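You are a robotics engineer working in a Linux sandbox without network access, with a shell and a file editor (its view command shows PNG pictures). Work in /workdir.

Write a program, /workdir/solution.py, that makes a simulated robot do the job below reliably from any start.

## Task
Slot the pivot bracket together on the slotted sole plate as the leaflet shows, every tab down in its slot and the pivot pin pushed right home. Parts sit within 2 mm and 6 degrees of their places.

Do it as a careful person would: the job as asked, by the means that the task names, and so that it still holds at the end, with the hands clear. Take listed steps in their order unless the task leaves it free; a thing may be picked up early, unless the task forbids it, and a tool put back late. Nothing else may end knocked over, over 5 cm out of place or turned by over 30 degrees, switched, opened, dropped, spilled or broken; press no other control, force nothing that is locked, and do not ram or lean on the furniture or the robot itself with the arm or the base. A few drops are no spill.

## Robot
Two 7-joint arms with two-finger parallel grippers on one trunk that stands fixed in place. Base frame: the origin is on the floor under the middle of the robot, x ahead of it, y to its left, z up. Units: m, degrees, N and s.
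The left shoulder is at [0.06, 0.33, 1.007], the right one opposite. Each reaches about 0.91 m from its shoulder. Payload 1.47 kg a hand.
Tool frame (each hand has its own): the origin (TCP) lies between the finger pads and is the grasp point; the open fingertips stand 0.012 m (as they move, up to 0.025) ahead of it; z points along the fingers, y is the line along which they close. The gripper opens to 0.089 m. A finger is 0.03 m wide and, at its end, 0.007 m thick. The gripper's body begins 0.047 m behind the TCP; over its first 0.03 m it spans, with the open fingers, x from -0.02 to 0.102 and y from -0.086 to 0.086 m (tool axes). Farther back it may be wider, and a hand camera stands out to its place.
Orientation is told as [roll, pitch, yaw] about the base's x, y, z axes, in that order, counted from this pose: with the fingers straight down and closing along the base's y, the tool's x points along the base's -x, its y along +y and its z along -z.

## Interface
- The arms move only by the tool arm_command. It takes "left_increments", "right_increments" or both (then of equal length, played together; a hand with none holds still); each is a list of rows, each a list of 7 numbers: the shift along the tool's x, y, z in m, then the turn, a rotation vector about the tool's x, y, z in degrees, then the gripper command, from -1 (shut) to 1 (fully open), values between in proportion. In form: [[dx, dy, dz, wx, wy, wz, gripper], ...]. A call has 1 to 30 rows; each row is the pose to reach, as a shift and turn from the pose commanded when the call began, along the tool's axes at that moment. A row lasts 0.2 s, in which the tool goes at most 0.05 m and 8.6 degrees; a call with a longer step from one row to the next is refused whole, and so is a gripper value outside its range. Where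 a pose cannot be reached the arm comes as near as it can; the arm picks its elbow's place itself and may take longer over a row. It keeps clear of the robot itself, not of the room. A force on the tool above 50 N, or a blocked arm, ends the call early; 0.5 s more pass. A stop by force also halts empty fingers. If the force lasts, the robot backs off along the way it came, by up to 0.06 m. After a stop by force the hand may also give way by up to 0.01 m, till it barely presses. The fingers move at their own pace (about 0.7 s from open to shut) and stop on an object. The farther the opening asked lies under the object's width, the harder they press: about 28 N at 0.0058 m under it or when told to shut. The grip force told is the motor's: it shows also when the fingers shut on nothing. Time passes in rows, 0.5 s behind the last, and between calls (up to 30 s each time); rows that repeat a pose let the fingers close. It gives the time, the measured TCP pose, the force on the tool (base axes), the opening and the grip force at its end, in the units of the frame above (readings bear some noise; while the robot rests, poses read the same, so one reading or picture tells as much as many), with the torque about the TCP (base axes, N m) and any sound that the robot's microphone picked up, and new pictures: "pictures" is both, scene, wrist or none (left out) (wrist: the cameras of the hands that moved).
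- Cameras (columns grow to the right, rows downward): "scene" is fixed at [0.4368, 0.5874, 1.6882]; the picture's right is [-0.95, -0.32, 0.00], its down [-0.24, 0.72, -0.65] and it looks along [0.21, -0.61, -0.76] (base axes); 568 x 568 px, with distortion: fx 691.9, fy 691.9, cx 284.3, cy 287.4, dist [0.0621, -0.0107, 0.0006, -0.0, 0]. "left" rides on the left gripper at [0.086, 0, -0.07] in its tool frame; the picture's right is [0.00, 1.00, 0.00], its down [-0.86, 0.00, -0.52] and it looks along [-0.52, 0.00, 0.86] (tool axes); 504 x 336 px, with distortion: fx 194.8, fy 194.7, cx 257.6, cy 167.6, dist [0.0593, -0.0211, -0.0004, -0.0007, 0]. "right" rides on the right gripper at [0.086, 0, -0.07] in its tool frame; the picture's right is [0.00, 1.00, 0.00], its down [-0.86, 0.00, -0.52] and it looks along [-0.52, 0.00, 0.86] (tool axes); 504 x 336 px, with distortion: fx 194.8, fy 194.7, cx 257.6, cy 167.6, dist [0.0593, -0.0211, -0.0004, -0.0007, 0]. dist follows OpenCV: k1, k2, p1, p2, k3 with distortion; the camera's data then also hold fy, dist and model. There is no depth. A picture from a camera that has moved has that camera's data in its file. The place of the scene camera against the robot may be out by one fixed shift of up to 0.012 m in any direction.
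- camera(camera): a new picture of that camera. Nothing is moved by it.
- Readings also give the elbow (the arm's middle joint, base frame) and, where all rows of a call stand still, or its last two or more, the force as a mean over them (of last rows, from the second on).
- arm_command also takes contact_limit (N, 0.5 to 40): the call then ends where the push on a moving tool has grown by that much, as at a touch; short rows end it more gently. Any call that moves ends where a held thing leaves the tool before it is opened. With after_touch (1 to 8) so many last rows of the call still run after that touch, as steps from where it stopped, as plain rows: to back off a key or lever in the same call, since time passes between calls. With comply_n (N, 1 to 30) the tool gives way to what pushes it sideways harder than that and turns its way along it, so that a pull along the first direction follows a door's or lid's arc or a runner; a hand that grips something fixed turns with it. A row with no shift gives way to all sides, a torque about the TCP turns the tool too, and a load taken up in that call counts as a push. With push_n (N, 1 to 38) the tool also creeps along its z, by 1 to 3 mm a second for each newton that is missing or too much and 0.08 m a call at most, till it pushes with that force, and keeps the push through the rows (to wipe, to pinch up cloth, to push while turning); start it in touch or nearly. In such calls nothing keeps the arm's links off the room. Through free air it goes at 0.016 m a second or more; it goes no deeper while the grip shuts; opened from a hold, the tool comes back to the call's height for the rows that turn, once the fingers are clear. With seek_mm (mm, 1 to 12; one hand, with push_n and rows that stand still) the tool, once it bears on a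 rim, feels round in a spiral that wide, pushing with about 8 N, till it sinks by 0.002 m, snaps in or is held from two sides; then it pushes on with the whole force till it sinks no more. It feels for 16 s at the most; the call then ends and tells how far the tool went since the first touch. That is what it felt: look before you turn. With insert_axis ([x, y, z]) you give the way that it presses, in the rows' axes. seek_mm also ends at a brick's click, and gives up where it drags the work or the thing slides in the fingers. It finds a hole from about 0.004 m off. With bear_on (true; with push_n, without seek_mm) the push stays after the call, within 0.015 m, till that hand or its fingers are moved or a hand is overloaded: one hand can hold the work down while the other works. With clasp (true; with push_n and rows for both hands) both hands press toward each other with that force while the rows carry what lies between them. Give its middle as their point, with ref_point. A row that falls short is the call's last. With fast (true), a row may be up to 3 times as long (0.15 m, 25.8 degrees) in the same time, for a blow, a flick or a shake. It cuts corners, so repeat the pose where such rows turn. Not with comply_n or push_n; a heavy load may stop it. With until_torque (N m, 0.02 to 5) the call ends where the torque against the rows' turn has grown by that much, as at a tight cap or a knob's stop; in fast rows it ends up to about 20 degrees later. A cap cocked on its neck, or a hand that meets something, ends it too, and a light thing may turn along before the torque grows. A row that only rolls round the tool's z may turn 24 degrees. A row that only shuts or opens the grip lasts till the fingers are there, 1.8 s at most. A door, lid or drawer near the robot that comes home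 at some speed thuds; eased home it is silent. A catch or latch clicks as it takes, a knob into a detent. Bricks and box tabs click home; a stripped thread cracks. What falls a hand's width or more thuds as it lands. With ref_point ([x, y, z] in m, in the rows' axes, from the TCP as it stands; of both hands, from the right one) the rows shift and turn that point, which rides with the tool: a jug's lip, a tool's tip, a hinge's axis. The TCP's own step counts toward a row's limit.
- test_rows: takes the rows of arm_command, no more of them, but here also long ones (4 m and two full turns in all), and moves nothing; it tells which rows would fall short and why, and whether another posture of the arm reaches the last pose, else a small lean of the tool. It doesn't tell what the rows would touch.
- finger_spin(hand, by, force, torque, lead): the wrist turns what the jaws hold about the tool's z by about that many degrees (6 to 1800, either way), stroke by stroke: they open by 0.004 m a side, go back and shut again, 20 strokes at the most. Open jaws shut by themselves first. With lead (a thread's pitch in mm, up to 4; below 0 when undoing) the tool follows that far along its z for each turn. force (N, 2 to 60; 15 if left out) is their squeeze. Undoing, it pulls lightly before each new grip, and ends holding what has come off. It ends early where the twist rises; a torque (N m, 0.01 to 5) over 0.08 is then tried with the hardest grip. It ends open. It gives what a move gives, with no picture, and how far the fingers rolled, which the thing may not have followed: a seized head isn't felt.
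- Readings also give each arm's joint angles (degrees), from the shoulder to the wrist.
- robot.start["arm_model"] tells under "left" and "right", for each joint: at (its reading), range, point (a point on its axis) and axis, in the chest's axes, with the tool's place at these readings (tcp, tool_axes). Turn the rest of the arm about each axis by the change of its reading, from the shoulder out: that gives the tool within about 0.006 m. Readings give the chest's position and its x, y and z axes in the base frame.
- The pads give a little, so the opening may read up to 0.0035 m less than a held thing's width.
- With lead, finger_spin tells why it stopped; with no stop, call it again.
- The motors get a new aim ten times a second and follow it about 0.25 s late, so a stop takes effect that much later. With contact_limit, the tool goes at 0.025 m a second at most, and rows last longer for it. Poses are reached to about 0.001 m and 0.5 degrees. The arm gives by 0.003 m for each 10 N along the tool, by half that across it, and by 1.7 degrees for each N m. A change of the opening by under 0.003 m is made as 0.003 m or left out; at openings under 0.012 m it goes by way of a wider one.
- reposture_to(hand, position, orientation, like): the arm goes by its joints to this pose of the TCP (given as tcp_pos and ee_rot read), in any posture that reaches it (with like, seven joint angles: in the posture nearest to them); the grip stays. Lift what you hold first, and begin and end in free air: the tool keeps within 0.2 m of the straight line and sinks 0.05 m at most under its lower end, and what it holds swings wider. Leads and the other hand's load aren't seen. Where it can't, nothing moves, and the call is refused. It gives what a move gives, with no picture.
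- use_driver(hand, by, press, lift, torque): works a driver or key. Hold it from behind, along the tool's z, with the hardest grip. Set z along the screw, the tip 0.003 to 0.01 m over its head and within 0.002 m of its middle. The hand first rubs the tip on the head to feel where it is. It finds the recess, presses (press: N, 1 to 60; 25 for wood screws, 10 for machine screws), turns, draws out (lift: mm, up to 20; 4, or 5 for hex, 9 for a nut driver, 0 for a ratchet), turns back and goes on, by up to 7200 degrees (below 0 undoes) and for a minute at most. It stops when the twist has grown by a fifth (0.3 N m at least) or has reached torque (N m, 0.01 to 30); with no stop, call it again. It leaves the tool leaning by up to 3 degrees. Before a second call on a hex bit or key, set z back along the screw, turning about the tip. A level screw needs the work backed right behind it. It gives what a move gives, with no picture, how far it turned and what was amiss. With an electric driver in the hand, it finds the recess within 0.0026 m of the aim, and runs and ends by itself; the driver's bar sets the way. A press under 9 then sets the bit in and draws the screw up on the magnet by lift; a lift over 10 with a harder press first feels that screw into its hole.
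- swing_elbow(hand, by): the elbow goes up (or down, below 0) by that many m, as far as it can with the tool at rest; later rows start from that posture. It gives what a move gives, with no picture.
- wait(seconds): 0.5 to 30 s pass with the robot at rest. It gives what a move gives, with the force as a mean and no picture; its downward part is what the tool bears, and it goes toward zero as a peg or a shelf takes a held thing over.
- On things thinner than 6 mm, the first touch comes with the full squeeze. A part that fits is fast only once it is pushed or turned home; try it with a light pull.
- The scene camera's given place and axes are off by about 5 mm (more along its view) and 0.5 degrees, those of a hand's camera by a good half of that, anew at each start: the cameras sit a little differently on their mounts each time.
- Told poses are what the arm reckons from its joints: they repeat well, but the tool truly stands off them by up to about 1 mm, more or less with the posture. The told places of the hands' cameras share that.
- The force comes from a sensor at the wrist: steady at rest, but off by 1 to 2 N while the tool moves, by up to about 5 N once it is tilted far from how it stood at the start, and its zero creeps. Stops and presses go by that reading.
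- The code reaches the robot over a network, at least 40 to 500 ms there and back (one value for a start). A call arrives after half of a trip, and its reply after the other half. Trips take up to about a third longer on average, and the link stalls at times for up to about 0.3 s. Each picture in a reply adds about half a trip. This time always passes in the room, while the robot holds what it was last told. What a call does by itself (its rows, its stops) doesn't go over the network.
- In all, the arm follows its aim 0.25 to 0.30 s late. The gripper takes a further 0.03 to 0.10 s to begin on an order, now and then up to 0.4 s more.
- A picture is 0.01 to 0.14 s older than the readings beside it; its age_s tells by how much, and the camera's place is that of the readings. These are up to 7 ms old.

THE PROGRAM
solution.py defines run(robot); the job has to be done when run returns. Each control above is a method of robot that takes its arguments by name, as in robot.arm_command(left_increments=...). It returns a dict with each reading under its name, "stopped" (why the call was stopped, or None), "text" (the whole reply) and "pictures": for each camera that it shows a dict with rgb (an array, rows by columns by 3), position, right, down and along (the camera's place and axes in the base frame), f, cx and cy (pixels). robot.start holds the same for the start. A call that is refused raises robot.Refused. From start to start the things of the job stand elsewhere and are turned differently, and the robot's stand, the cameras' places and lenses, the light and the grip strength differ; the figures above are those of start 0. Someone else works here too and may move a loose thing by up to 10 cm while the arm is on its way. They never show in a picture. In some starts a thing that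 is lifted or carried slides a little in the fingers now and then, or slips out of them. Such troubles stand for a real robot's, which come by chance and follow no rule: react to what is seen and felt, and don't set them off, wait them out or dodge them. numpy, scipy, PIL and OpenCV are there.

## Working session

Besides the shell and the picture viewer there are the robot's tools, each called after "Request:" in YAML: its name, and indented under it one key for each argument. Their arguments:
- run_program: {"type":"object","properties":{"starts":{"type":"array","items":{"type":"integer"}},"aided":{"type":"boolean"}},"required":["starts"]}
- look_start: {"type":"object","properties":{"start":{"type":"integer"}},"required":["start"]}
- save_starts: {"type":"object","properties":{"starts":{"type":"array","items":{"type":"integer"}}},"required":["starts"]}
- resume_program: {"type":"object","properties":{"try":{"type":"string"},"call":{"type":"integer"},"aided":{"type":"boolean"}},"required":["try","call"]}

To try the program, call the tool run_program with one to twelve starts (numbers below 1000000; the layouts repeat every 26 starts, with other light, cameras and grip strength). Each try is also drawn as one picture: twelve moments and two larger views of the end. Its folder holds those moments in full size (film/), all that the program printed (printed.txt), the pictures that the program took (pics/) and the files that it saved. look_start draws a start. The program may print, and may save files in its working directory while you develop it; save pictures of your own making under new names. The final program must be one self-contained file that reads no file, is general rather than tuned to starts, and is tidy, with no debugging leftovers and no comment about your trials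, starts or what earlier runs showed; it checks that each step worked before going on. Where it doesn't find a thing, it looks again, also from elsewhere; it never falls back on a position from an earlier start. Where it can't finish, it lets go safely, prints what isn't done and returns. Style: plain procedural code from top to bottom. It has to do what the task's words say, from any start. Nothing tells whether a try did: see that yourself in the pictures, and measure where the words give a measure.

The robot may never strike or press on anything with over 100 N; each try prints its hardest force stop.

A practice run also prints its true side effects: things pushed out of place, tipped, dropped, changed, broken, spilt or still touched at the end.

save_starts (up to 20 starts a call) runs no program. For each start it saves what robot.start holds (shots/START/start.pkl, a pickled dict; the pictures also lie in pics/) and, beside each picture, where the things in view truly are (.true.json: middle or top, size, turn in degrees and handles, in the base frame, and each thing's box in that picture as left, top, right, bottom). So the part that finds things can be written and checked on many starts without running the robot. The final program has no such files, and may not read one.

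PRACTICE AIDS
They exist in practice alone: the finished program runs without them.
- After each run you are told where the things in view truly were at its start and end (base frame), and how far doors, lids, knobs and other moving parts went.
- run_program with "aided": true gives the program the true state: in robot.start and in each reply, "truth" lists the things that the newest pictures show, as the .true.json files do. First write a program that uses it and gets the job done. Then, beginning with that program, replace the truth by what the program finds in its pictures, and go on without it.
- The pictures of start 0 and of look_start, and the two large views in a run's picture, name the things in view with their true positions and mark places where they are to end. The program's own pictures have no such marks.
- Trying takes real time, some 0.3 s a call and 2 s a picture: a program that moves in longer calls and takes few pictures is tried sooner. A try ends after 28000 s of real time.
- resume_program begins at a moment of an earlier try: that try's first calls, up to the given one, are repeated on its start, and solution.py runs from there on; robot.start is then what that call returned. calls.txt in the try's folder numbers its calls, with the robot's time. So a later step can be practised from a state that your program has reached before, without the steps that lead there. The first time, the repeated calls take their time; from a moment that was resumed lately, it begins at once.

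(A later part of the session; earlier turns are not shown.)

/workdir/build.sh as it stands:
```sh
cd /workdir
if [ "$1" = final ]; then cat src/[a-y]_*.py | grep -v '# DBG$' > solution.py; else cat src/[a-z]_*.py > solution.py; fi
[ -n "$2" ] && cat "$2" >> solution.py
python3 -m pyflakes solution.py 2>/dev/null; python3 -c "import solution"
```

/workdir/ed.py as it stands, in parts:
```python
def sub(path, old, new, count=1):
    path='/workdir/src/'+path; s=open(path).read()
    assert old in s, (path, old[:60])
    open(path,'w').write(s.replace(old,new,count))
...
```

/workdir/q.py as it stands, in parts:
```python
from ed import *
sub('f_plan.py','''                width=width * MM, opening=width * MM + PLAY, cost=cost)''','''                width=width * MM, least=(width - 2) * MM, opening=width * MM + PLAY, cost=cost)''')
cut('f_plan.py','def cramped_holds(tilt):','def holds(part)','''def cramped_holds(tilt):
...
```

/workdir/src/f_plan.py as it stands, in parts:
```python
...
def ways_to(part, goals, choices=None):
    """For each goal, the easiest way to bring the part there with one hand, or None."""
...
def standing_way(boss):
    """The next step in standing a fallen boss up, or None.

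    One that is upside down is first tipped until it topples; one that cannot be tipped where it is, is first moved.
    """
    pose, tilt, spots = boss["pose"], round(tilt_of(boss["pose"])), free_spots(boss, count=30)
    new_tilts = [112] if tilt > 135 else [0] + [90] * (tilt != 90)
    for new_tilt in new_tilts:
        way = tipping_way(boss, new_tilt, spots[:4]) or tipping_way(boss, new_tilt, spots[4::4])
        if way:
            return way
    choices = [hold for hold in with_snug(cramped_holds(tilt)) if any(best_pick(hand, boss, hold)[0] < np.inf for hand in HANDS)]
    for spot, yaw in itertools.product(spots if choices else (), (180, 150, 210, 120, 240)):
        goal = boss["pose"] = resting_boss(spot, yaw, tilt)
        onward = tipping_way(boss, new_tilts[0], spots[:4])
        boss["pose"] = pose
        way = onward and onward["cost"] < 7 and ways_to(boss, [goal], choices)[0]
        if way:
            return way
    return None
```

```bash
cd /workdir && cat src/g_handle.py src/h_plate.py
```

```text
# ---------------------------------------------------------------- picking up and putting in

UNITS = np.array([MM, MM, MM, DEG, DEG, DEG])
RELIEF = np.array([2.6, 2.6, 2.6, 0.8, 0.8, 0.8])      # N for which the hand gives way by a mm, N m for a degree
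BEARABLE = np.array([3.4, 3.4, 3.4, 0.5, 0.5, 0.5])    # N and N m that do not yet shift the sole plate
YIELDING = np.array([0, 0, 0, 0.3, 0.3, 0])            # the same for a part that lets its slots guide it
WHOLE_STEPS = np.array(list(itertools.product(range(-4, 5), repeat=3)))
# How far short of its seat each part meets its first slot, in mm.
RIMS = {"boss": 5, "long rib": 5, "cross rib": 40, "deck": 5, "cheek": 50, "pin": 65}
# The quick and the slow sweep that find a part's slots: which of its six freedoms, and by how many mm or degrees.
SWEEPS = {"boss": ((0, 1.3), (1, 1.3)), "long rib": ((1, 1), (5, 0.6)), "cross rib": ((1, 1), (5, 0.7)),
          "deck": ((1, 1), (5, 0.6)), "cheek": ((3, 1.3), (5, 1.2)), "pin": ((0, 1.5), (1, 1.5))}


def grip(hand, part, pose, hold):
    """Brings the fingers round a part that has this pose and shuts them; the pads centre and square it."""
    grasp = pose @ hold["tool"]
    set_fingers({hand: hold["opening"]})
    move(hand, [backed_off(grasp, 0.035)])
    if follow(hand, [grasp], contact_limit=6) and apart(tool_pose(hand), grasp)[0] > 0.002:
        raise RuntimeError("the fingers met something on their way to the " + part["name"])
    set_fingers({hand: 0})
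    if not hold["least"] <= finger_gap(hand) <= hold["width"] + 0.002:
        raise RuntimeError("the fingers missed the " + part["name"])
    off = untwist(inverse(tool_pose(hand)) @ grasp) * [1, 0, 1, 0, 1, 0]
    state["held"][hand], state["grip"][hand] = (part, twist(off) @ inverse(hold["tool"])), finger_gap(hand)


def take(way):
    """Goes over the part, makes sure that it is still there, and grips it."""
    part, hand, hold, pose = way["part"], way["hand"], way["hold"], way["pose"]
    name, things = part["name"], others_than()
    print("   == " + name, hand, np.round(pose[:3, 3], 3), "lean", round(180 - tilt_of(pose @ hold["tool"])), "w", hold["width"], "cost %.1f" % way["cost"], "to", np.round(way["goal"][:3, 3], 3))  # DBG
    park(*HANDS)
    for height in np.arange(0.05, 0.15, 0.01):
        over = within_reach(hand, backed_off(pose @ hold["tool"], height))
        if clearance(carry(over, hand_points(FULL_OPENING)), things) > 0.008:
            break
    state["opening"][hand] = FULL_OPENING
    travel(hand, over)
    level = flat_pose(*pose[:3, 3], heading(pose))
    starts = [shift(0.003 * aside) @ level for aside in ([0 * X, X, -X, Y, -Y] if name == "boss" else [0 * X])]
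    found = best_fit(moved(SHAPES[name], inverse(level) @ pose), starts, [look(hand)], (3, 3, 0.7, 0, 0, 2),
                     others_than(part), (4, 2.5, 1.5, 1.2))
    print("   part fit", name, round(found["match"], 2), found["count"], six(level, found["pose"]))  # DBG
    lose(part)
    if found["match"] < (0.35 if part["astray"] else 0.48):
        raise RuntimeError("the %s is not where it was" % name)
    part["pose"] = levelled(found["pose"], level[2, 3]) @ inverse(level) @ pose
    grip(hand, part, part["pose"], hold)


def let_go(hand):
    state["held"].pop(hand, None)
    set_fingers({hand: min(finger_gap(hand) + PLAY, FULL_OPENING)})
    move(hand, [within_reach(hand, backed_off(tool_pose(hand), 0.045))], step=0.015)


def wrench_on(hand):
    return np.array([state["reading"][hand + "_force"], state["reading"][hand + "_torque"]])


def nudge(hand, point, axes, change):
    """Shifts and turns a point that rides with the tool by about so many mm and degrees along these axes.

    The arm moves by whole mm and half degrees along the base's axes, so the nearest such step is asked
    for; where staying put sideways is nearly as good, it stays put. Returns why it stopped early, or None.
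    """
    tool, halves = tool_pose(hand), 2 * axes @ change[3:]
    spin = np.trunc(halves + 0.4 * np.sign(halves)) / 2 * DEG
    wanted, steps = change[:3] + np.cross(spin, tool[:3, 3] - point) @ axes / MM, WHOLE_STEPS @ axes
    step = WHOLE_STEPS[np.argmin(np.square(steps - wanted) @ [1, 1, 0.4] + 0.2 * np.hypot(*steps.T[:2]))]
    return send({hand: [twist(np.r_[tool[:3, 3] + step * MM, spin]) @ frame(tool[:3, :3])]})


def feel_in(hand, goal, way_out, tare, patience, drops_home=False):
    """Works the held part to its goal in short steps, led by the force; whether it got there.

    Poses are kept as offsets from the goal, in mm and degrees, with z along the way out. While the
    part sinks it gives way to what touches it; where it bears on a rim it is swept to and fro.
    A part that drops home by itself is there as soon as it has entered.
    """
    part, in_hand = state["held"][hand]
    out, rim = way_out @ goal[:3, :3], RIMS[part["name"]]
    lean = twist(np.r_[0, 0, 0, unit(np.cross(Z, out)) * np.arccos(np.clip(out[2], -1, 1))])
    goal, in_hand = goal @ lean, in_hand @ lean
    quick, slow = np.zeros((2, 6))
    (first, quick[first]), (second, slow[second]) = SWEEPS[part["name"]]
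    middle, level, stuck = np.zeros(6), np.inf, 0
    while True:
        pose = tool_pose(hand) @ in_hand
        now = untwist(inverse(goal) @ pose) / UNITS
        force, torque = wrench_on(hand) - tare
        push = np.ravel([force, torque + np.cross((tool_pose(hand) - pose)[:3, 3], force)] @ goal[:3, :3])
        level, stuck = (now[2], 0) if now[2] < level - 0.4 else (level, stuck + 1)
        print("      feel", stuck, np.round(now, 1), np.round(push[:3], 1), np.round(push[3:], 2))  # DBG
        deep, touched = now[2] < 2.3, np.linalg.norm(force) > 1.3
        if deep and drops_home:
            return True
        home = deep and stuck > 0 and push[2] > 4
        over = home or stuck > patience + 4 * deep or now[2] < -6
        wanted, limit = middle, BEARABLE
        if over:
            limit = 0
        elif stuck > 2 and not deep:
            size, phase = min(0.7 + stuck / 50, 1.8), 2 * np.pi * (stuck - 2)
            wanted = middle + size * (quick * np.sin(phase / 13) + slow * np.sin(phase / 47))
        elif touched:
            limit = YIELDING
            guided = (YIELDING == 0) & ((quick + slow == 0) | (now[2] < rim - 1))
            middle[guided] = now[guided]
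        change = np.clip(wanted - now, (push - limit) / RELIEF, (push + limit) / RELIEF)
        press = 0.5 if over else 5.5 if deep or stuck % 13 == 2 else 3.2
        wary = stuck or over or touched or now[2] < 9 or -3 < now[2] - rim < 4.5
        change[2] = (push[2] - press) / RELIEF[2] if wary else -3
        stopped = nudge(hand, pose[:3, 3], goal[:3, :3], change)
        if stopped:
            raise RuntimeError("the %s could not be put in (%s)" % (part["name"], stopped.split(";")[0]))
        if over:
            return home


def set_down(hand, goal, lift):
    """Carries the held part to a place on the bench or in its rack and leaves it there."""
    part, in_hand = state["held"][hand]
    carry_to(hand, raised(goal, LIFTS[part["name"]]) @ inverse(in_hand), lift)
    feel_in(hand, goal, Z, wrench_on(hand), 20, part["name"] != "boss")
    part.update(pose=goal, known=part["name"] == "boss" and tilt_of(goal) < 1)
    let_go(hand)


def watch(watcher):
    """A picture by one hand's camera of what the other one holds."""
    view, hand = look(watcher), other_hand(watcher)
    mask_lumps(view, tool_pose(hand), gripper_lumps(finger_gap(hand)))
    return view


def watching_poses(watcher):
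    """Poses from which this hand's camera sees the face of the part in the other hand, the best first."""
    hand = other_hand(watcher)
    pose, busy = held_pose(hand), cKDTree(carry(tool_pose(hand), moving_points(hand)))
    things, points, options = others_than(), hand_points(FULL_OPENING)[::3], []
    for distance, spin, out, aside, glance in itertools.product(
            (0.24, 0.3), (0, 50, -50, 100, -100), (10, 30, 50, 70), (0, 25, -25, 50, -50), (0, 28, -28)):
        camera = gaze(watcher, pose[:3, 3], distance, spin, out, aside) @ MOUNT @ turn(Y, glance)
        sight, tool = unit(pose[:3, 3] - camera[:3, 3]) @ pose[:3, :3], camera @ inverse(MOUNT)
        facing = np.hypot(*sight[:2]) if state["held"][hand][0]["name"] == "boss" else abs(sight[1])
        if facing > 0.35:
            options.append((arm_cost(watcher, [tool]) / 15 + distance + abs(glance) / 400 - min(facing, 0.65), tool))
    for cost, tool in sorted(options, key=lambda option: option[0]):
        placed = carry(tool, points)
        if (cost < np.inf and fence_room(placed) > 0.05 and clearance(placed, things) > 0.02
                and all(busy.query(carry(on_way, points), distance_upper_bound=0.06)[0].min() > 0.06
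                        for on_way in swing(watcher, tool, home_pose(watcher), 0)[::2])):
            yield tool


def side_views(hand):
    """A picture of the held part's face by the other hand's camera, if that hand has room."""
    watcher, view = other_hand(hand), None
    state["opening"][watcher] = FULL_OPENING
    for tool in itertools.islice(watching_poses(watcher), 5):
        try:
            travel(watcher, tool)
            view = watch(watcher)
            travel(watcher, home_pose(watcher))
        except (RuntimeError, state["robot"].Refused):
            park(watcher)
        if view:
            view["pose"] = sole_pose() @ inverse(fit_work([view])) @ view["pose"]
            return [view]
    return []


def measure_hold(hand, views):
    """Finds out from the hand's own picture and these views how the part sits in the fingers; whether it could be seen.

    The part may have slid down in them or pivoted between the pads.
    """
    if not views:
        return False
    part, pads = state["held"][hand][0], tool_pose(hand) @ shift(0, 0, 0.015)
    at_pads, views, fits = inverse(pads) @ held_pose(hand), views + [look(hand)], []
    for tilts in ((0, 6, -6), [tilt for tilt in range(-70, 71, 10) if tilt]):
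        starts = [backed_off(pads, -down) @ turn(Y, tilt) for down in (0, 0.005, 0.01) for tilt in tilts]
        fits.append(best_fit(moved(SHAPES[part["name"]], at_pads), starts, views, (6, 0.5, 6, 0.2, 6, 0.3), others_than()))
        if fits[-1]["match"] > 0.5 or part["name"] == "boss":
            break
    found = max(fits, key=lambda found: found["match"] * min(1, found["count"] / 100))
    print("  hold", part["name"], len(views), round(found["match"], 2), found["count"], six(held_pose(hand), found["pose"] @ at_pads))  # DBG
    seen = found["match"] > 0.4 and found["count"] > 30
    if seen:
        state["held"][hand] = (part, inverse(tool_pose(hand)) @ found["pose"] @ at_pads)
    return seen


def hand_over(way):
    """Holds the part up for the other hand, which takes it."""
    giver, taker, part = way["hand"], other_hand(way["hand"]), way["part"]
    carry_to(giver, way["meeting"] @ inverse(state["held"][giver][1]), LIFTS[part["name"]])
    state["opening"][taker] = FULL_OPENING
    travel(taker, held_pose(giver) @ way["second"]["tool"] @ shift(0, 0, -0.08))
    if not measure_hold(giver, [watch(taker)]) or apart(held_pose(giver), way["meeting"])[1] > 15:
        raise RuntimeError("the %s has turned in the fingers" % part["name"])
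    grip(taker, part, held_pose(giver), way["second"])
    let_go(giver)
    park(giver)


def line_up(hand, seat):
    """Looks at the held part and the plate together and sets the part just before its seat; gives the goal."""
    (part, in_hand), view = state["held"][hand], look(hand)
    name = part["name"]
    held = fit(SHAPES[name], held_pose(hand), [view], (3, 1, 3, 0.2, 3, 0.3), (6, 4, 2.5, 1.5, 1.2))
    print("   held fit", name, round(held["match"], 2), held["count"], six(held_pose(hand), held["pose"]))  # DBG
    in_hand = shift(0, (inverse(tool_pose(hand)) @ held["pose"] - in_hand)[1, 3], 0) @ in_hand
    state["held"][hand] = (part, in_hand)
    put_sole(levelled(fit_work([view]), sole_pose()[2, 3]))
    ready = before_seat(name, sole_pose() @ seat, STANDOFFS[name])
    distance, angle = apart(held_pose(hand), ready)
    if distance > 0.0015 or angle > 0.8:
        move(hand, [ready @ inverse(in_hand)], step=0.005)
    return sole_pose() @ seat


def put_in(hand, goal):
    """Carries the held part to its seat, feels it home, lets go and checks that it sits."""
    part, in_hand = state["held"][hand]
    name, seat = part["name"], inverse(sole_pose()) @ goal
    way_out = (before_seat(name, goal, 1) - goal)[:3, 3]
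    carry_to(hand, before_seat(name, goal, STANDOFFS[name]) @ inverse(in_hand), LIFTS[name])
    if state["work_in_doubt"]:
        raise RuntimeError("something was heard to fall")
    for attempt in range(3):
        if attempt or part["astray"] and name != "boss":
            measure_hold(hand, side_views(hand))
        goal = line_up(hand, seat)
        tare = wrench_on(hand)
        if feel_in(hand, goal, way_out, tare, 4, name == "boss"):
            break
        measure_hold(hand, side_views(hand))
        off = (held_pose(hand) - goal)[:3, 3]
        in_line = np.linalg.norm(np.cross(off, way_out)) < 0.0025 and apart(held_pose(hand), goal)[1] < 3
        if (in_line or attempt) and feel_in(hand, goal, way_out, tare, 60, name == "boss"):
            break
        move(hand, [shift(way_out * (STANDOFFS[name] - (held_pose(hand) - goal)[:3, 3] @ way_out)) @ tool_pose(hand)], 0.003)
    else:
        raise RuntimeError("the %s would not go in" % name)
    print("   in", name, hand, attempt, six(goal, held_pose(hand)))  # DBG
    part.update(pose=goal, seat=seat, known=True)
    let_go(hand)
    check_seat(part, way_out, look(hand))


def carry_out(way):
    """Takes a part and brings it to its goal, which is its seat or else a spot on the bench."""
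    part, hand = way["part"], way["hand"]
    part["tries"].append((hand, way["hold"]["tool"]))
    take(way)
    if "meeting" in way:
        hand_over(way)
        hand = other_hand(hand)
    if is_on_plate(way["goal"][:3, 3]):
        put_in(hand, way["goal"])
    else:
        set_down(hand, way["goal"], LIFTS[part["name"]])
    part["tries"].clear()


def check_seat(part, way_out, view):
    """A glance at the part that was just seated and at the bosses; any doubt calls for a look from all round."""
    slack = (4, 0.5, 0.5, 0.5, 2, 2) if part["name"] == "pin" else (0.5, 0.5, 4, 2, 2, 0.5)
    found = fit(SHAPES[part["name"]], part["pose"], [view], slack, (5, 3, 2, 1.5, 1.2), others_than(part))
    shares = [brass_share(view, boss["pose"], others_than(boss)) for boss in things_named("boss") if boss["seat"] is not None]
    print("   seat fit", part["name"], round(found["match"], 2), found["count"], six(part["pose"], found["pose"]), [s if s is None else round(s, 2) for s in shares])  # DBG
    if (found["match"] < 0.45 or (found["pose"] - part["pose"])[:3, 3] @ way_out > 0.002
            or any(share is not None and share < 0.2 for share in shares)):
        state["work_in_doubt"] = True


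# ---------------------------------------------------------------- drawing the plate within reach

PLATE_RIM = np.array([(x, y, z) for x in range(-110, 111, 10) for y in range(-70, 71, 10) for z in (-3, 14)
                      if abs(x) == 110 or abs(y) == 70]) * MM
FINGER_CORNER = DOWN @ turn(Y, 40) @ shift(0.015, 0, -finger_tip(0))


def pick_options(part):
    """(cost, hand, hold) for each way in which an arm reaches the part, easiest first."""
    name = part["name"]
    options = [(hold["cost"] + min(arm_cost(hand, [pose @ hold["tool"], raised(pose, LIFTS[name]) @ hold["tool"]])
                                   for pose in twins(name, part["pose"])), hand, hold["tool"])
               for hand in HANDS for hold in usual_holds(name)]
    return sorted((option for option in options if option[0] < np.inf), key=lambda option: option[0])


def building_cost(sole, options):
    """How hard the arms would find it to fill the seats of a plate that lies so."""
    total = 0
    for name, parts in options.items():
        costs = np.full((len(parts), len(SEATS[name])), 50.0)
        for row, col in np.ndindex(costs.shape):
            for cost, hand, hold in parts[row]:
                for pose in twins(name, sole @ SEATS[name][col]) if cost < costs[row, col] else ():
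                    tools = [pose @ hold, before_seat(name, pose, STANDOFFS[name]) @ hold]
                    costs[row, col] = min(costs[row, col], cost + 1.5 * arm_cost(hand, tools))
        total += costs[linear_sum_assignment(costs)].sum()
    return total


def in_the_way(route, point):
    """Whether a boss at this point would be touched by the plate."""
    return any(np.linalg.norm(np.maximum(np.abs(carry(inverse(pose), point)[:2]) - (0.11, 0.07), 0)) < 0.019 for pose in route)


def plate_routes():
    """Ways to slide the plate toward the robot, as lists of poses, the best first; staying put is one of them."""
    start, yaw = sole_pose()[:3, 3], heading(sole_pose())
    bosses = things_named("boss")
    fixed = others_than(*bosses, *things_named("sole"))
    options = {name: [pick_options(part) for part in things_named(name)] for name in NEEDED if name != "boss"}
    routes = []
    for dx, dy, swing_by in itertools.product(np.arange(0, 0.6 - start[0], -0.02), np.arange(-0.03, 0.07, 0.03), (0, 20, -20)):
        route = [flat_pose(start[0] + dx * s, start[1] + dy * s, start[2], yaw + swing_by * s) for s in np.linspace(0, 1, 7)]
        effort = np.hypot(dx, dy) / 0.08 + abs(swing_by) / 40
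        if effort > 0.01:
            rooms = [distances(carry(pose, PLATE_RIM), fixed, 0.03).min() for pose in route[::2]]
            if min(rooms) < min(0.012, rooms[0] - 0.001) or rooms[-1] < 0.02 or carry(route[-1], PLATE_RIM)[:, 0].min() < 0.51:
                continue
            effort += 0.5 + 0.7 * sum(in_the_way(route, boss["pose"][:3, 3]) for boss in bosses)
        routes.append((effort + building_cost(route[-1], options), route))
    return [route for _, route in sorted(routes, key=lambda entry: entry[0])]


def finger_paths(route):
    """Poses for both hands that draw the plate along the route by two of its corner holes, or None."""
    things = others_than(*things_named("sole"), *things_named("boss"))
    choices = {hand: [] for hand in HANDS}
    for hand, seat in itertools.product(HANDS, SEATS["boss"]):
        holes = [(pose @ seat)[:3, 3] for pose in route]
        tools = [flat_pose(*hole, bearing(hand, hole)) @ FINGER_CORNER for hole in holes]
        if max(stretch(hand, tool) for tool in tools) < LONGEST_REACH - 0.02:
            choices[hand].append((3 * holes[0][0] + max(room_cost(raised(tool, 0.002), 0, things) for tool in tools[::3]), tools))
    points = hand_points(0)[::3]
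    for left, right in sorted(itertools.product(*choices.values()), key=lambda pair: pair[0][0] + pair[1][0]):
        pairs = list(zip(left[1], right[1]))[::3]
        if left[0] + right[0] < np.inf and all(
                a[1, 3] - b[1, 3] > 0.07 and cKDTree(carry(a, points)).query(carry(b, points))[0].min() > 0.035 for a, b in pairs):
            return {"left": left[1], "right": right[1]}
    return None


def slide_plate(route, paths):
    park(*HANDS)
    for hand in HANDS:
        state["opening"][hand] = 0
        travel(hand, raised(paths[hand][0], 0.015))
        for _ in range(2):
            follow(hand, [raised(paths[hand][0], -0.009)], contact_limit=4)
            if tool_pose(hand)[2, 3] < paths[hand][0][2, 3] - 0.0012:
                break
        else:
            raise RuntimeError("a fingertip did not find its hole in the sole plate")
    offsets = {hand: shift(tool_pose(hand)[:3, 3] - paths[hand][0][:3, 3] - 0.004 * Z) for hand in HANDS}
    stopped = send({hand: [offsets[hand] @ between(a, b, share) for a, b in zip(tools, tools[1:]) for share in (0.25, 0.5, 0.75, 1)]
                    for hand, tools in paths.items()})
    behind = np.mean([tool_pose(hand)[:2, 3] - (offsets[hand] @ paths[hand][-1])[:2, 3] for hand in HANDS], 0)
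    put_sole(shift(*behind, 0) @ route[-1])
    send({hand: [raised(tool_pose(hand), up) for up in (0.01, 0.025, 0.05)] for hand in HANDS})
    if stopped:
        raise RuntimeError("the sole plate stuck")


def clearing_way(boss, route):
    """A way to stand a boss where the plate will not sweep, or None."""
    return fetching_way(boss, lambda spot: not any(in_the_way(route, spot + 0.012 * way) for way in (X, -X, Y, -Y)))


def bring_plate_near():
    """One step toward having the plate where the arms can build on it. It is slid while bare, as it may jolt."""
    for route in plate_routes()[:12]:
        if np.allclose(route[0], route[-1]):
            break
        paths = finger_paths(route)
        ways = [clearing_way(boss, route) for boss in things_named("boss") if paths and in_the_way(route, boss["pose"][:3, 3])]
        if paths and all(ways):
            if ways:
                return carry_out(ways[0])
            slide_plate(route, paths)
            state["work_in_doubt"] = True
            break
    state["plate_near"] = True
```

```bash
cd /workdir && cat src/y_main.py
```

```text
# ---------------------------------------------------------------- the job

def still_to_do():
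    """The names of the parts that are not seated yet, one for each part, in the leaflet's order."""
    return [name for name, count in NEEDED.items()
            for _ in range(count - sum(part["seat"] is not None for part in things_named(name)))]


def put_back(hand):
    """Lifts the held part clear and sets it down where it came from, or else on a free spot."""
    move(hand, [within_reach(hand, raised(tool_pose(hand), 0.03))], step=0.01)
    measure_hold(hand, side_views(hand))
    part, in_hand = state["held"][hand]
    hold = dict(tool=inverse(in_hand), width=finger_gap(hand), opening=finger_gap(hand) + PLAY)
    cost, goal = best_pick(hand, part, hold, [part["pose"]])
    if cost == np.inf:
        goal = best_pick(hand, part, hold, free_places(part, held_pose(hand)))[1]
    set_down(hand, goal, 0.005)
    lose(part)


def withdraw(hand):
    """Lowers what the hand may still hold until it is borne, lets go and takes the arm home."""
    if hand in state["held"]:
        if not has_lost_hold(hand):
            follow(hand, [raised(tool_pose(hand), -0.15)], contact_limit=4)
        state["held"][hand][0]["pose"] = held_pose(hand)
    if hand in state["held"] or tool_pose(hand)[2, 3] < state["bench"] + 0.05:
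        let_go(hand)
    park(hand)


def free_hands():
    """After a mishap: notes where a part was lost, draws the fingers clear and puts back what is still held."""
    for hand in list(filter(has_lost_hold, state["held"])):
        state["held"][hand][0]["pose"] = held_pose(hand)
        del state["held"][hand]
    for hand in HANDS:
        if (hand not in state["held"] or len(state["held"]) == 2) and tool_pose(hand)[2, 3] < state["bench"] + 0.22:
            if finger_gap(hand) > 0.002:
                let_go(hand)
            else:
                follow(hand, [within_reach(hand, backed_off(tool_pose(hand), 0.045))], step=0.015)
    for hand in list(state["held"]):
        park(other_hand(hand))
        try:
            put_back(hand)
        except (RuntimeError, state["robot"].Refused):
            withdraw(hand)
    park(*HANDS)


def way_for_bosses():
    """The next move with a boss: stand one up, fetch one that cannot be seated from where it is, or seat one."""
    bosses = loose("boss")
    upright = [boss for boss in bosses if tilt_of(boss["pose"]) < 1]
    for boss in bosses:
        way = standing_way(boss) if tilt_of(boss["pose"]) >= 1 else None
        if way:
            return way
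    goals = [goal for goal in (sole_pose() @ seat for seat in free_seats("boss")) if is_open("boss", goal)]
    ways = shared_ways(upright, goals)
    for boss in upright:
        if boss["moves"] < 2 and not any(way and way["part"] is boss for way in ways):
            boss["moves"] += 1
            way = fetching_way(boss)
            if way:
                return way
    return easiest(ways)


def laying_way(part):
    """A way to lay a stray part on the open bench, or None; no part is moved like this more than twice."""
    part["moves"] += 1
    return easiest(ways_to(part, free_places(part, part["pose"]))) if part["moves"] < 3 else None


def way_for(name):
    """The next move with a rib, the deck, a cheek or the pin; one that lies astray comes first."""
    goals = [goal for goal in (sole_pose() @ seat for seat in free_seats(name)) if is_open(name, goal)]
    if not goals:
        return None
    for part in loose(name):
        if part["astray"]:
            way = easiest(ways_to(part, goals)) or relay_way(part, goals)
            way = way if way and way["cost"] < 9 else laying_way(part) or way
            if way:
                return way
    return easiest(shared_ways(loose(name), goals)) or easiest(relay_way(part, goals) for part in loose(name))


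def next_step():
    """Does the next thing toward the finished bracket, or else moves a stray part out of the way; whether it did."""
    to_do = still_to_do()
    if not state["plate_near"] and all(tilt_of(boss["pose"]) < 1 for boss in loose("boss")):
        bring_plate_near()
        return True
    state["bosses_were_in"] |= to_do[0] != "boss"
    way = way_for_bosses() if to_do[0] == "boss" else None
    if not way and state["bosses_were_in"] and to_do[-1] != "boss":    # a boss that was knocked out may be free later
        way = way_for(next(name for name in to_do if name != "boss"))
    for part in [part for name in list(NEEDED)[:0:-1] for part in loose(name) if part["astray"]]:
        way = way or laying_way(part)
    if way:
        carry_out(way)
        state["work_in_doubt"] |= not still_to_do()
    return bool(way)


def find_lost(names):
    return all(find_again(part) for name in names for part in things_named(name) if not part["known"])


def doubt_places():
    """Where the next parts cannot be handled they may have been seen wrongly, so each is sought once more."""
    parts = [part for part in loose(still_to_do()[0]) if not part.get("doubted")]
    for part in parts:
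        part.update(known=False, doubted=True)
    return bool(parts)


def build():
    """Seats one part after the other. After a mishap it frees the hands, looks again and goes on."""
    mishaps = handled = 0
    for _ in range(60):
        try:
            if handled < mishaps:
                free_hands()
                handled = mishaps
            if not find_lost(list(NEEDED)[1:]):
                return
            if state["work_in_doubt"]:
                check_work()
            if not find_lost(NEEDED) or not still_to_do() or not next_step() and not doubt_places():
                return
        except (RuntimeError, state["robot"].Refused) as trouble:
            print("Looking again:", trouble)
            mishaps, state["work_in_doubt"] = mishaps + 1, True
            if mishaps > 10:
                return


def run(robot):
    begin(robot)
    for step in (survey, build):
        try:
            step()
        except (RuntimeError, robot.Refused) as trouble:
            print("Stopped:", trouble)
            break
    for hand in HANDS:
        try:
            withdraw(hand)
        except (RuntimeError, robot.Refused) as trouble:
            print("The %s arm did not get home: %s" % (hand, trouble))
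    print("Not seated: " + ", ".join(still_to_do()) if still_to_do() else "The bracket is together.")
```

```bash
cd /workdir && cp -r src src_v52 && python3 - <<'E'
from ed import sub
sub("f_plan.py", '''    for spot, yaw in itertools.product(spots if choices else (), (180, 150, 210, 120, 240)):
''', '''    second_best = None
    for spot, yaw in itertools.product(spots if choices else (), (180, 150, 210, 120, 240)):
''')
sub("f_plan.py", '''        way = onward and onward["cost"] < 7 and ways_to(boss, [goal], choices)[0]
        if way:
            return way
    return None
''', '''        way = onward and onward["cost"] < (4 if second_best else 7) and ways_to(boss, [goal], choices)[0]
        if way and onward["cost"] < 4:
            return way
        second_best = second_best or way or None
    return second_best
''')
E
sh build.sh && time python3 t10.py 0 7 10 17 2>&1 | tail -12 | cut -c1-220
```

```text
0 bo>:0.2 slide(0.67 -0.01 -100) bo:0.5 bo:0.5 bo:0.9 bo:1.2 lo:1.3 lo:3.4 cr:1.1 cr:2.3 de:1.3 ch:3.1 ch:3.2 pi:1.8  16s
7 slide(0.65 0.03 -91) bo:0.6 bo:0.9 bo:1.2 bo:2.3 lo:1.3 lo:2.3 cr:0.9 cr:1.7 de:1.3 ch:3.1 ch:3.4 pi:1.7  13s
10 slide(0.67 -0.14 -51) bo:0.8 bo:1.1 bo:1.4 bo:7.1 lo:1.8 lo:3.5 cr:1.5 cr:3.2 de:1.3 ch:2.9 ch:3.3 pi:2.1  7s
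17 bo>:0.2 slide(0.63 -0.03 -92) bo:0.5 bo:0.7 bo:1.0 bo:6.9 lo:1.3 lo:2.6 cr:0.9 cr:2.0 de:1.3 ch:3.1 ch:3.1 pi:1.7  12s
real	0m50.600s
user	0m50.700s
sys	0m0.090s
```

```bash
cd /workdir && cat src/d_move.py
```

```text
# ---------------------------------------------------------------- the robot

HANDS = ("left", "right")
HOMES = {"left": (0.44, 0.36), "right": (0.44, -0.3)}
DOWN = frame(np.diag([1.0, -1, -1]))
FULL_OPENING = 0.089
LONGEST_REACH = 0.642
ELBOW_ROOM = 0.125    # between the middle of the elbow and the wall beside the kit
# How far a part may hang down in the fingers once it has slid; so much room is kept between it and the work.
SLIDES = {"boss": 0.012, "long rib": 0.025, "cross rib": 0.02, "deck": 0.018, "cheek": 0.02, "pin": 0.014}
PLAIN_POSTURE = (0, -18, 0, 131, 0, 67, 0)
MOUNT = frame(np.array([Y, -unit([0.8556, 0, 0.5176]), unit([-0.5176, 0, 0.8556])]).T, (0.086, 0, -0.07))
state = {}


def begin(robot):
    state.clear()
    state.update(robot=robot, reading=robot.start, things=[], held={}, grip={}, arm={},
                 bench=0.74, side_fence=-0.47, far_fence=0.82, plate_near=False, bosses_were_in=False, work_in_doubt=False,
                 mount={hand: MOUNT for hand in HANDS}, opening={hand: FULL_OPENING for hand in HANDS})
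    for hand in HANDS:
        model = robot.start["arm_model"][hand]
        joints = np.array(model["point"]) + robot.start["chest position"]
        to_tcp = np.array(model["tcp"]) - model["point"][4]
        length = to_tcp @ unit(model["axis"][6])
        forearm = joints[4] - joints[3]
        state["arm"][hand] = dict(shoulder=joints[0], upper=np.linalg.norm(joints[3] - joints[0]), fore=np.linalg.norm(forearm),
                                  kink=np.arccos(abs(unit(forearm) @ unit(model["axis"][4]))),
                                  wrist_offset=np.sqrt(to_tcp @ to_tcp - length ** 2), tool_length=abs(length))


def tool_pose(hand):
    told = Rotation.from_euler("xyz", state["reading"][hand + "_ee_rot"], degrees=True).as_matrix()
    return frame(told @ np.diag([-1.0, 1, -1]), state["reading"][hand + "_tcp_pos"])


def finger_gap(hand):
    return state["reading"][hand + "_gripper_width"]


def held_pose(hand):
    return tool_pose(hand) @ state["held"][hand][1]


def has_lost_hold(hand):
    return finger_gap(hand) < state["grip"][hand] - 0.003


def to_wrist(hand, pose):
    """The line from the shoulder to the wrist that this tool pose needs."""
    arm, ahead = state["arm"][hand], pose[:3, 2]
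    way = pose[:3, 3] - arm["tool_length"] * ahead - arm["shoulder"]
    return way - arm["wrist_offset"] * unit(way - (way @ ahead) * ahead)


def stretch(hand, pose):
    return np.linalg.norm(to_wrist(hand, pose))


def wrist_and_elbow(hand, pose):
    """With the elbow up: how far the wrist is from straight, where it would flip over (degrees), and the elbow's place."""
    arm, way = state["arm"][hand], to_wrist(hand, pose)
    distance, along = np.linalg.norm(way), unit(way)
    up = unit(Z - along[2] * along)
    dip = np.arccos(min(1, (distance ** 2 + arm["fore"] ** 2 - arm["upper"] ** 2) / (2 * distance * arm["fore"])))
    down = np.arcsin(-pose[:3, 2] @ (np.cos(dip + arm["kink"]) * up + np.sin(dip + arm["kink"]) * along))
    aside = np.arcsin(np.linalg.det([pose[:3, 2], along, up]))
    return (down + 0.4 * abs(aside)) / DEG, arm["shoulder"] + way - arm["fore"] * (np.cos(dip) * along - np.sin(dip) * up)


def arm_at(hand, angles):
    """The tool's pose, the places of the joints and their axes at these joint angles."""
    model, link = state["robot"].start["arm_model"][hand], shift(state["robot"].start["chest position"])
    places, axes = [], []
    for angle, zero, point, axis in zip(angles, model["at"], np.array(model["point"]), model["axis"]):
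        places.append(carry(link, point))
        axes.append(link[:3, :3] @ axis)
        link = link @ shift(point) @ turn(axis, angle - zero) @ shift(-point)
    return link @ frame(np.transpose(model["tool_axes"]), model["tcp"]), np.array(places), np.array(axes)


def postures(hand, angles, poses, elbow_up=False):
    """Joint angles and elbow places along these tool poses, when the joints move as little as they can."""
    track, elbows = [], []
    for pose in poses:
        for share in (0.5, 1, 1):
            tool, places, axes = arm_at(hand, angles)
            rows = [np.cross(axes, tool[:3, 3] - places).T, axes.T]
            errors = [pose[:3, 3] - tool[:3, 3], untwist(pose @ inverse(tool))[3:]]
            if elbow_up:
                rows.append(0.3 * np.cross(axes, places[3] - places).T * (np.arange(7) < 3))
                errors.append(0.3 * (wrist_and_elbow(hand, pose)[1] - places[3]))
            rows = np.vstack(rows)
            angles = angles + share * np.linalg.solve(rows.T @ rows + 1e-4 * np.eye(7), rows.T @ np.concatenate(errors)) / DEG
        track.append(angles)
        elbows.append(places[3])
    return np.array(track), np.array(elbows)


def bearing(hand, point):
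    way = np.asarray(point) - state["arm"][hand]["shoulder"]
    return np.arctan2(way[1], way[0]) / DEG


def lean_and_spin(hand, pose):
    """The tool's lean from straight down (rotation vector) and its roll from camera-outward (degrees)."""
    axis = np.cross(-Z, pose[:3, 2])
    lean = unit(axis) * np.arccos(np.clip(-pose[2, 2], -1, 1))
    yaw = heading(twist(np.r_[0, 0, 0, -lean]) @ pose)
    return lean, (yaw - bearing(hand, pose[:3, 3]) + 180) % 360 - 180


def tool_at(hand, point, spin=0, lean=(0, 0, 0)):
    return twist(np.r_[point, lean]) @ turn(Z, bearing(hand, point) + spin) @ DOWN


def outward(hand, point, out, aside=0):
    """The lean that points the fingers away from the shoulder and to its left, by so many degrees."""
    return carry(turn(Z, bearing(hand, point)), [aside * DEG, -out * DEG, 0])


def arm_cost(hand, tools):
    """How awkward these tool poses are for the arm; infinite where it cannot take one of them safely."""
    spare = LONGEST_REACH - max(stretch(hand, tool) for tool in tools)
    spin = abs(lean_and_spin(hand, tools[0])[1]) if spare > 0 else np.inf
    if spin > 165:
        return np.inf
    bends, elbows = zip(*(wrist_and_elbow(hand, tool) for tool in tools))
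    wrist = state["arm"][hand]["shoulder"] + to_wrist(hand, tools[0])
    crowded = min(np.linalg.norm(point[:2] - HOMES[other_hand(hand)]) for point in (wrist, tools[0][:3, 3])) < 0.25
    cramped = stretch(hand, tools[0]) < 0.3 or min(elbow[1] for elbow in elbows) < state["side_fence"] + ELBOW_ROOM
    if crowded or cramped or min(bends) < 14:
        return np.inf
    return (spin / 130) ** 4 + (spin / 200) ** 2 + 2 * max(0, 1 - spare / 0.04) ** 2 + max(0, 2 - min(bends) / 15) ** 2


def within_reach(hand, pose):
    """The pose, leant outward about the TCP as far as the arm needs to get there."""
    for out in range(50):
        leant = twist(np.r_[pose[:3, 3], outward(hand, pose[:3, 3], out)]) @ frame(pose[:3, :3])
        if stretch(hand, leant) <= LONGEST_REACH:
            break
    return leant


def send(paths, **options):
    """One call: takes each hand through its poses. Returns why it stopped early, or None."""
    for hand, poses in paths.items():
        origin = inverse(tool_pose(hand))
        grip = float(np.clip(2 * state["opening"][hand] / FULL_OPENING - 1, -1, 1))
        options[hand + "_increments"] = [[*(untwist(origin @ pose) / [1, 1, 1, DEG, DEG, DEG]).tolist(), grip]
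                                         for pose in poses]
    state["reading"] = state["robot"].arm_command(**options)
    state["work_in_doubt"] |= "thud" in str(state["reading"].get("heard"))
    if any(has_lost_hold(hand) for hand in state["held"]):
        raise RuntimeError("a part slipped out of the fingers")
    return state["reading"]["stopped"]


def rows_through(hand, corners, step=0.035):
    """Poses that lead from the tool's place through the corners in straight lines, one for each row."""
    poses, last = [], tool_pose(hand)
    for corner in corners:
        distance, angle = apart(last, corner)
        count = int(max(distance / step, angle / 7)) + 1
        poses += [between(last, corner, (k + 1) / count) for k in range(count)]
        last = corner
    return poses


def rows_off_wall(hand, poses, limit):
    """How many of these poses the arm passes before its elbow comes nearer to the wall than the limit."""
    near = postures(hand, state["reading"][hand + "_joint angles"], poses)[1][:, 1] < limit
    return near.argmax() if near.any() else len(poses)


def follow(hand, corners, step=0.035, **options):
    """Goes through the poses in straight lines. Returns why it stopped early, or None."""
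    poses = rows_through(hand, corners, step)
    limit = min(state["side_fence"] + ELBOW_ROOM - 0.017, state["reading"][hand + "_elbow"][1] - 0.005)
    while poses:
        count = rows_off_wall(hand, poses[:30], limit)
        if not count:
            state["reading"] = state["robot"].swing_elbow(hand=hand, by=0.12)
            print("   elbow swung", state["reading"]["t"], state["reading"][hand + "_elbow"], state["reading"]["stopped"])  # DBG
            count = rows_off_wall(hand, poses[:30], limit)
        if not count:
            return "the elbow would meet the wall"
        distance, angle = apart(tool_pose(hand), poses[0])
        stopped = "fell behind" if distance > 0.049 or angle > 8.5 else send({hand: poses[:count]}, **options)
        if stopped:
            return stopped
        poses = poses[count:]
    return None


def set_fingers(openings):
    state["opening"].update(openings)
    return send({hand: [tool_pose(hand)] * 2 for hand in openings})


def look(hand):
    """A picture of the hand's camera, placed by the tool's pose and the camera's mount."""
    view = make_view(state["robot"].camera(camera=hand)["pictures"][hand])
    tool = tool_pose(hand)
    view.update(hand=hand, tool=tool, pose=tool @ state["mount"][hand])
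    mask_lumps(view, tool, gripper_lumps(finger_gap(hand))[:7])
    return view


# ---------------------------------------------------------------- keeping clear

def hand_points(width):
    """Points all over the hand's surface, in the tool frame."""
    key = "hand %d" % round(width / MM)
    if key not in state:
        points = []
        for lump in gripper_lumps(width):
            for a, b, c in lump[ConvexHull(lump).simplices]:
                count = int(max(np.linalg.norm([b - a, c - a, c - b], axis=1)) / 0.004) + 1
                u, v = np.array([(i, j) for i in range(count + 1) for j in range(count + 1 - i)]).T / count
                points.append(a + u[:, None] * (b - a) + v[:, None] * (c - a))
        points = np.vstack(points)
        spacing = np.where(points[:, 2:] > -0.02, 0.003, np.where(points[:, 2:] > -0.13, 0.006, 0.02))
        state[key] = points[np.unique(np.c_[np.round(points / spacing), spacing], axis=0, return_index=True)[1]]
    return state[key]


def others_than(*left_out):
    """(shape, pose) of the things that are known to stand on the bench."""
    return [(SHAPES[thing["name"]], thing["pose"]) for thing in state["things"]
            if thing["known"] and not any(thing is other for other in left_out)]


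def distances(points, things, far):
    """How far each point is from the nearest of the things, up to `far`."""
    least = np.full(len(points), far)
    low = np.flatnonzero(points[:, 2] < max([pose[2, 3] for _, pose in things], default=0) + 0.06 + far)
    for shape, pose in things:
        near = low[np.abs(points[low, :2] - pose[:2, 3]).max(1) < 0.135 + far]
        for body in shape if len(near) else ():
            local = carry(inverse(pose @ body["place"]), points[near]) / MM
            boxed = np.clip(local, body["low"], body["high"])
            cells = np.round((boxed[:, :2] - body["corner"]) / CELL).astype(int)
            beside = body["distance"][cells[:, 1], cells[:, 0]]
            least[near] = np.minimum(least[near], np.hypot(np.linalg.norm(local - boxed, axis=1), beside) * MM)
    return least


def clearance(points, things, far=0.03):
    """The least distance from the points to the things and the bench, up to `far`."""
    return min(points[:, 2].min() - state["bench"], distances(points, things, far).min())


def fence_room(points):
    """Room to the wall beside the kit and to the leaflet, which leans back behind the farthest thing."""
    ahead = state["far_fence"] + 0.55 * (points[:, 2] - state["bench"]) - points[:, 0]
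    return min(ahead.min(), points[:, 1].min() - state["side_fence"])


def way_up(tool):
    """The steepest direction in the plane of the pads: the way the hand comes to a part and leaves it."""
    return unit(Z - tool[2, 1] * tool[:3, 1])


def backed_off(tool, distance):
    return shift(distance * way_up(tool)) @ tool


def moving_points(hand):
    points = hand_points(max(finger_gap(hand), state["opening"][hand]))
    if hand in state["held"]:
        part, in_hand = state["held"][hand]
        points = np.vstack([points, carry(in_hand, outline(part["name"]))])
    return points


def swing(hand, start, goal, height):
    """Poses from above the start to above the goal, no lower than the height, never past the wrist's stop."""
    (lean_a, spin_a), (lean_b, spin_b) = lean_and_spin(hand, start), lean_and_spin(hand, goal)
    a, b = (np.r_[pose[:2, 3], max(pose[2, 3], height)] for pose in (start, goal))
    degrees = np.hypot(abs(spin_b - spin_a) + abs(bearing(hand, a) - bearing(hand, b)), np.linalg.norm(lean_b - lean_a) / DEG)
    count = int(max(np.linalg.norm(b - a) / 0.03, degrees / 6.5)) + 1
    return [within_reach(hand, tool_at(hand, a + (b - a) * share, spin_a + (spin_b - spin_a) * share,
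                                       lean_a + (lean_b - lean_a) * share)) for share in np.linspace(0, 1, count + 1)]


def crossing(hand, goal):
    """The swing from the tool's place to the goal at the lowest height that clears everything."""
    start, things, points = tool_pose(hand), others_than(), moving_points(hand)
    for height in min(start[2, 3], goal[2, 3]) + np.arange(0, 0.25, 0.015):
        across = swing(hand, start, goal, height)
        if all(clearance(carry(pose, points), things) > 0.014 for pose in across):
            break
    return across


def move(hand, corners, step=0.035):
    stopped = follow(hand, corners, step)
    distance, angle = apart(tool_pose(hand), corners[-1])
    if stopped or distance > 0.012 or angle > 5:
        raise RuntimeError("a move was cut short (%s)" % (stopped or "out of reach").split(";")[0])


def home_pose(hand):
    return tool_at(hand, (*HOMES[hand], state["bench"] + 0.25))


def well_above(hand, pose):
    return within_reach(hand, raised(pose, max(0, state["bench"] + 0.21 - pose[2, 3])))


def go_by_joints(hand, pose):
    """Rises clear of everything and takes the arm to a high pose by its joints, with the elbow up."""
    if tool_pose(hand)[2, 3] < state["bench"] + 0.2:
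        move(hand, [well_above(hand, tool_pose(hand))])
    like = postures(hand, PLAIN_POSTURE, [home_pose(hand)] * 2 + swing(hand, home_pose(hand), pose, 0), elbow_up=True)[0][-1]
    angles = Rotation.from_matrix(pose[:3, :3] @ np.diag([-1.0, 1, -1])).as_euler("xyz", degrees=True)
    state["reading"] = state["robot"].reposture_to(hand=hand, position=pose[:3, 3].tolist(), orientation=angles.tolist(),
                                                   like=like.tolist())


def park(*hands):
    for hand in hands:
        if apart(tool_pose(hand), home_pose(hand))[0] > 0.02:
            try:
                go_by_joints(hand, home_pose(hand))
            except (RuntimeError, state["robot"].Refused):
                tool = tool_pose(hand)
                if tool[2, 3] > state["bench"] + 0.18:    # draw away from the other arm before the wrist turns
                    follow(hand, [shift((home_pose(hand) - tool)[:3, 3] / 2) @ tool])
                move(hand, crossing(hand, home_pose(hand)))


def keeps_posture(hand, poses):
    """Whether the arm would pass these poses with its elbow up, clear of the wall and of its joints' stops."""
    track, elbows = postures(hand, state["reading"][hand + "_joint angles"], poses)
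    low, high = np.transpose(state["robot"].start["arm_model"][hand]["range"])
    strays = np.linalg.norm(elbows - [wrist_and_elbow(hand, pose)[1] for pose in poses], axis=1)
    off_wall = elbows[:, 1].min() > state["side_fence"] + ELBOW_ROOM
    return strays.max() < 0.08 and off_wall and np.all((track > low) & (track < high))


def travel(hand, goal):
    """Takes the empty hand up, across and down to the goal."""
    across = crossing(hand, goal)
    if not keeps_posture(hand, rows_through(hand, across + [goal])):
        go_by_joints(hand, well_above(hand, goal))
        print("   by joints", hand, state["reading"]["t"], np.round(state["reading"][hand + "_joint angles"]), np.round(state["reading"][hand + "_elbow"] - wrist_and_elbow(hand, tool_pose(hand))[1], 3), six(tool_pose(hand), well_above(hand, goal)), state["reading"]["stopped"])  # DBG
        across = []
    move(hand, across + [goal])
    if apart(tool_pose(hand), goal)[0] > 0.002:
        move(hand, [goal])


def level_legs(first, last, yaw, share, aside):
    """Poses of a part at height zero, along two straight legs that meet so far along and aside of the direct way."""
    tip = untwist(turn(Z, -yaw) @ frame(last[:3, :3] @ first[:3, :3].T))
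    a, b = first[:3, 3] * [1, 1, 0], last[:3, 3] * [1, 1, 0]
    via = a + share * (b - a) + aside * unit(np.cross(Z, b - a))
    legs = []
    for begin, end, since, until in ((a, via, 0, share), (via, b, share, 1)):
        degrees = (until - since) * np.hypot(yaw, np.linalg.norm(tip) / DEG)
        count = int(max(np.linalg.norm(end - begin) / 0.008, degrees / 3)) + 2
        legs.append([shift(point) @ turn(Z, yaw * done) @ twist(tip * done) @ frame(first[:3, :3])
                     for point, done in zip(np.linspace(begin, end, count), np.linspace(since, until, count))])
    return legs


def clears_if_slid(points, slide, things):
    lowered = np.c_[points[:, :2], np.maximum(points[:, 2] - slide, state["bench"] + 0.002)]
    return distances(lowered, things, 0.004).min() > 0.002


def can_pass(hand, tool):
    """Whether the arm gets through this pose without its wrist flipping over or its elbow nearing the wall."""
    if stretch(hand, tool) > LONGEST_REACH + 0.003:
        return False
    bend, elbow = wrist_and_elbow(hand, tool)
    return bend > 4 and elbow[1] > state["side_fence"] + ELBOW_ROOM - 0.005


def carrying_legs(hand, start, goal):
    """Two level stretches of tool poses that take the held part from over the start to over the goal.

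    The way is kept low, short, off the bosses and back from the bench's edge, in case the part is lost on it.
    """
    part, in_hand = state["held"][hand]
    things, points, body = others_than(), moving_points(hand), outline(part["name"])
    work = others_than(*(thing for thing in state["things"] if thing["seat"] is None and thing["name"] not in ("sole", "boss")))
    bosses = np.array([pose[:2, 3] for shape, pose in work if shape is SHAPES["boss"]] + [(0, 0)])
    margin, shyness = (0.004, 4) if part["name"] == "boss" else (0.006, 0.5)
    first, last = start @ in_hand, goal @ in_hand
    yaw = np.diff([bearing(hand, tool[:3, 3]) + lean_and_spin(hand, tool)[1] for tool in (start, goal)])[0]
    lowest, queue = min(first[2, 3], last[2, 3]), []
    for share, aside in itertools.product((0.15, 0.4, 0.6, 0.85), (0, 0.025, -0.025, 0.05, -0.05, 0.08, -0.08, 0.12, -0.12)):
        legs, risks = level_legs(first, last, yaw, share, aside), []
        for leg in legs:
            gaps = np.array([np.linalg.norm(carry(pose, body[::5])[:, None, :2] - bosses, axis=2).min() for pose in leg])
            brink = np.maximum(0, 0.64 - np.array([pose[0, 3] for pose in leg])) / 0.05
            risks.append(0.015 + apart(leg[0], leg[-1])[0] * np.mean(1 + shyness * (gaps < 0.024) + brink))
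        queue.append((0.025 * sum(risks), len(queue), legs, risks, np.zeros(2), 0))
    heapq.heapify(queue)
    while queue:
        cost, index, legs, risks, rises, cleared = heapq.heappop(queue)
        tools = [[raised(pose, lowest + rise) @ inverse(in_hand) for pose in leg] for leg, rise in zip(legs, rises)]
        while cleared < 2 and all(can_pass(hand, tool)
                                  and clears_if_slid(carry(tool @ in_hand, body), SLIDES[part["name"]], work)
                                  and clears_if_slid(carry(tool @ in_hand, body), SLIDES["boss"], things)
                                  and clearance(carry(tool, points), things, 0.012) > margin
                                  for offset in (0, 2, 1, 3) for tool in tools[cleared][::1 - 2 * cleared][offset::4]):
            cleared += 1
        if cleared == 2:
            return tools
        rises[cleared] += 0.006
        if rises[cleared] < abs(last[2, 3] - first[2, 3]) + 0.12:
            heapq.heappush(queue, (cost + 0.006 * risks[cleared], index, legs, risks, rises, cleared))
    return [swing(hand, start, goal, max(start[2, 3], goal[2, 3]) + 0.08)]


def carry_to(hand, goal, lift):
    """Lifts the held part by so much and brings the tool to the goal."""
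    corners = [within_reach(hand, raised(tool_pose(hand), lift))]
    legs = carrying_legs(hand, corners[0], goal)
    print("   carry heights", [round((l[0][2, 3] - corners[0][2, 3]) / MM) for l in legs], "goal %.0f" % ((goal - corners[0])[2, 3] / MM), "via", np.round(legs[0][-1][:2, 3], 3))  # DBG
    for leg in legs:
        move(hand, corners + leg[:1], step=0.01)
        move(hand, leg[2:-1:2] + leg[-1:], step=0.018)
        corners = []
    if apart(tool_pose(hand), goal)[0] > 0.002:
        move(hand, [goal], step=0.012)


def other_hand(hand):
    return HANDS[hand == "left"]
```

```bash
cd /workdir && sh build.sh final && python3 -m pyflakes solution.py; grep -n "print(\|six(\|DBG\|open(\|pickle" solution.py; wc -l solution.py
```

```text
1547:def is_open(name, goal):
2095:    goals = [goal for goal in (sole_pose() @ seat for seat in free_seats("boss")) if is_open("boss", goal)]
2114:    goals = [goal for goal in (sole_pose() @ seat for seat in free_seats(name)) if is_open(name, goal)]
2171:            print("Looking again:", trouble)
2183:            print("Stopped:", trouble)
2189:            print("The %s arm did not get home: %s" % (hand, trouble))
2190:    print("Not seated: " + ", ".join(still_to_do()) if still_to_do() else "The bracket is together.")
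2190 solution.py
python3.13: No module named pyflakes
```

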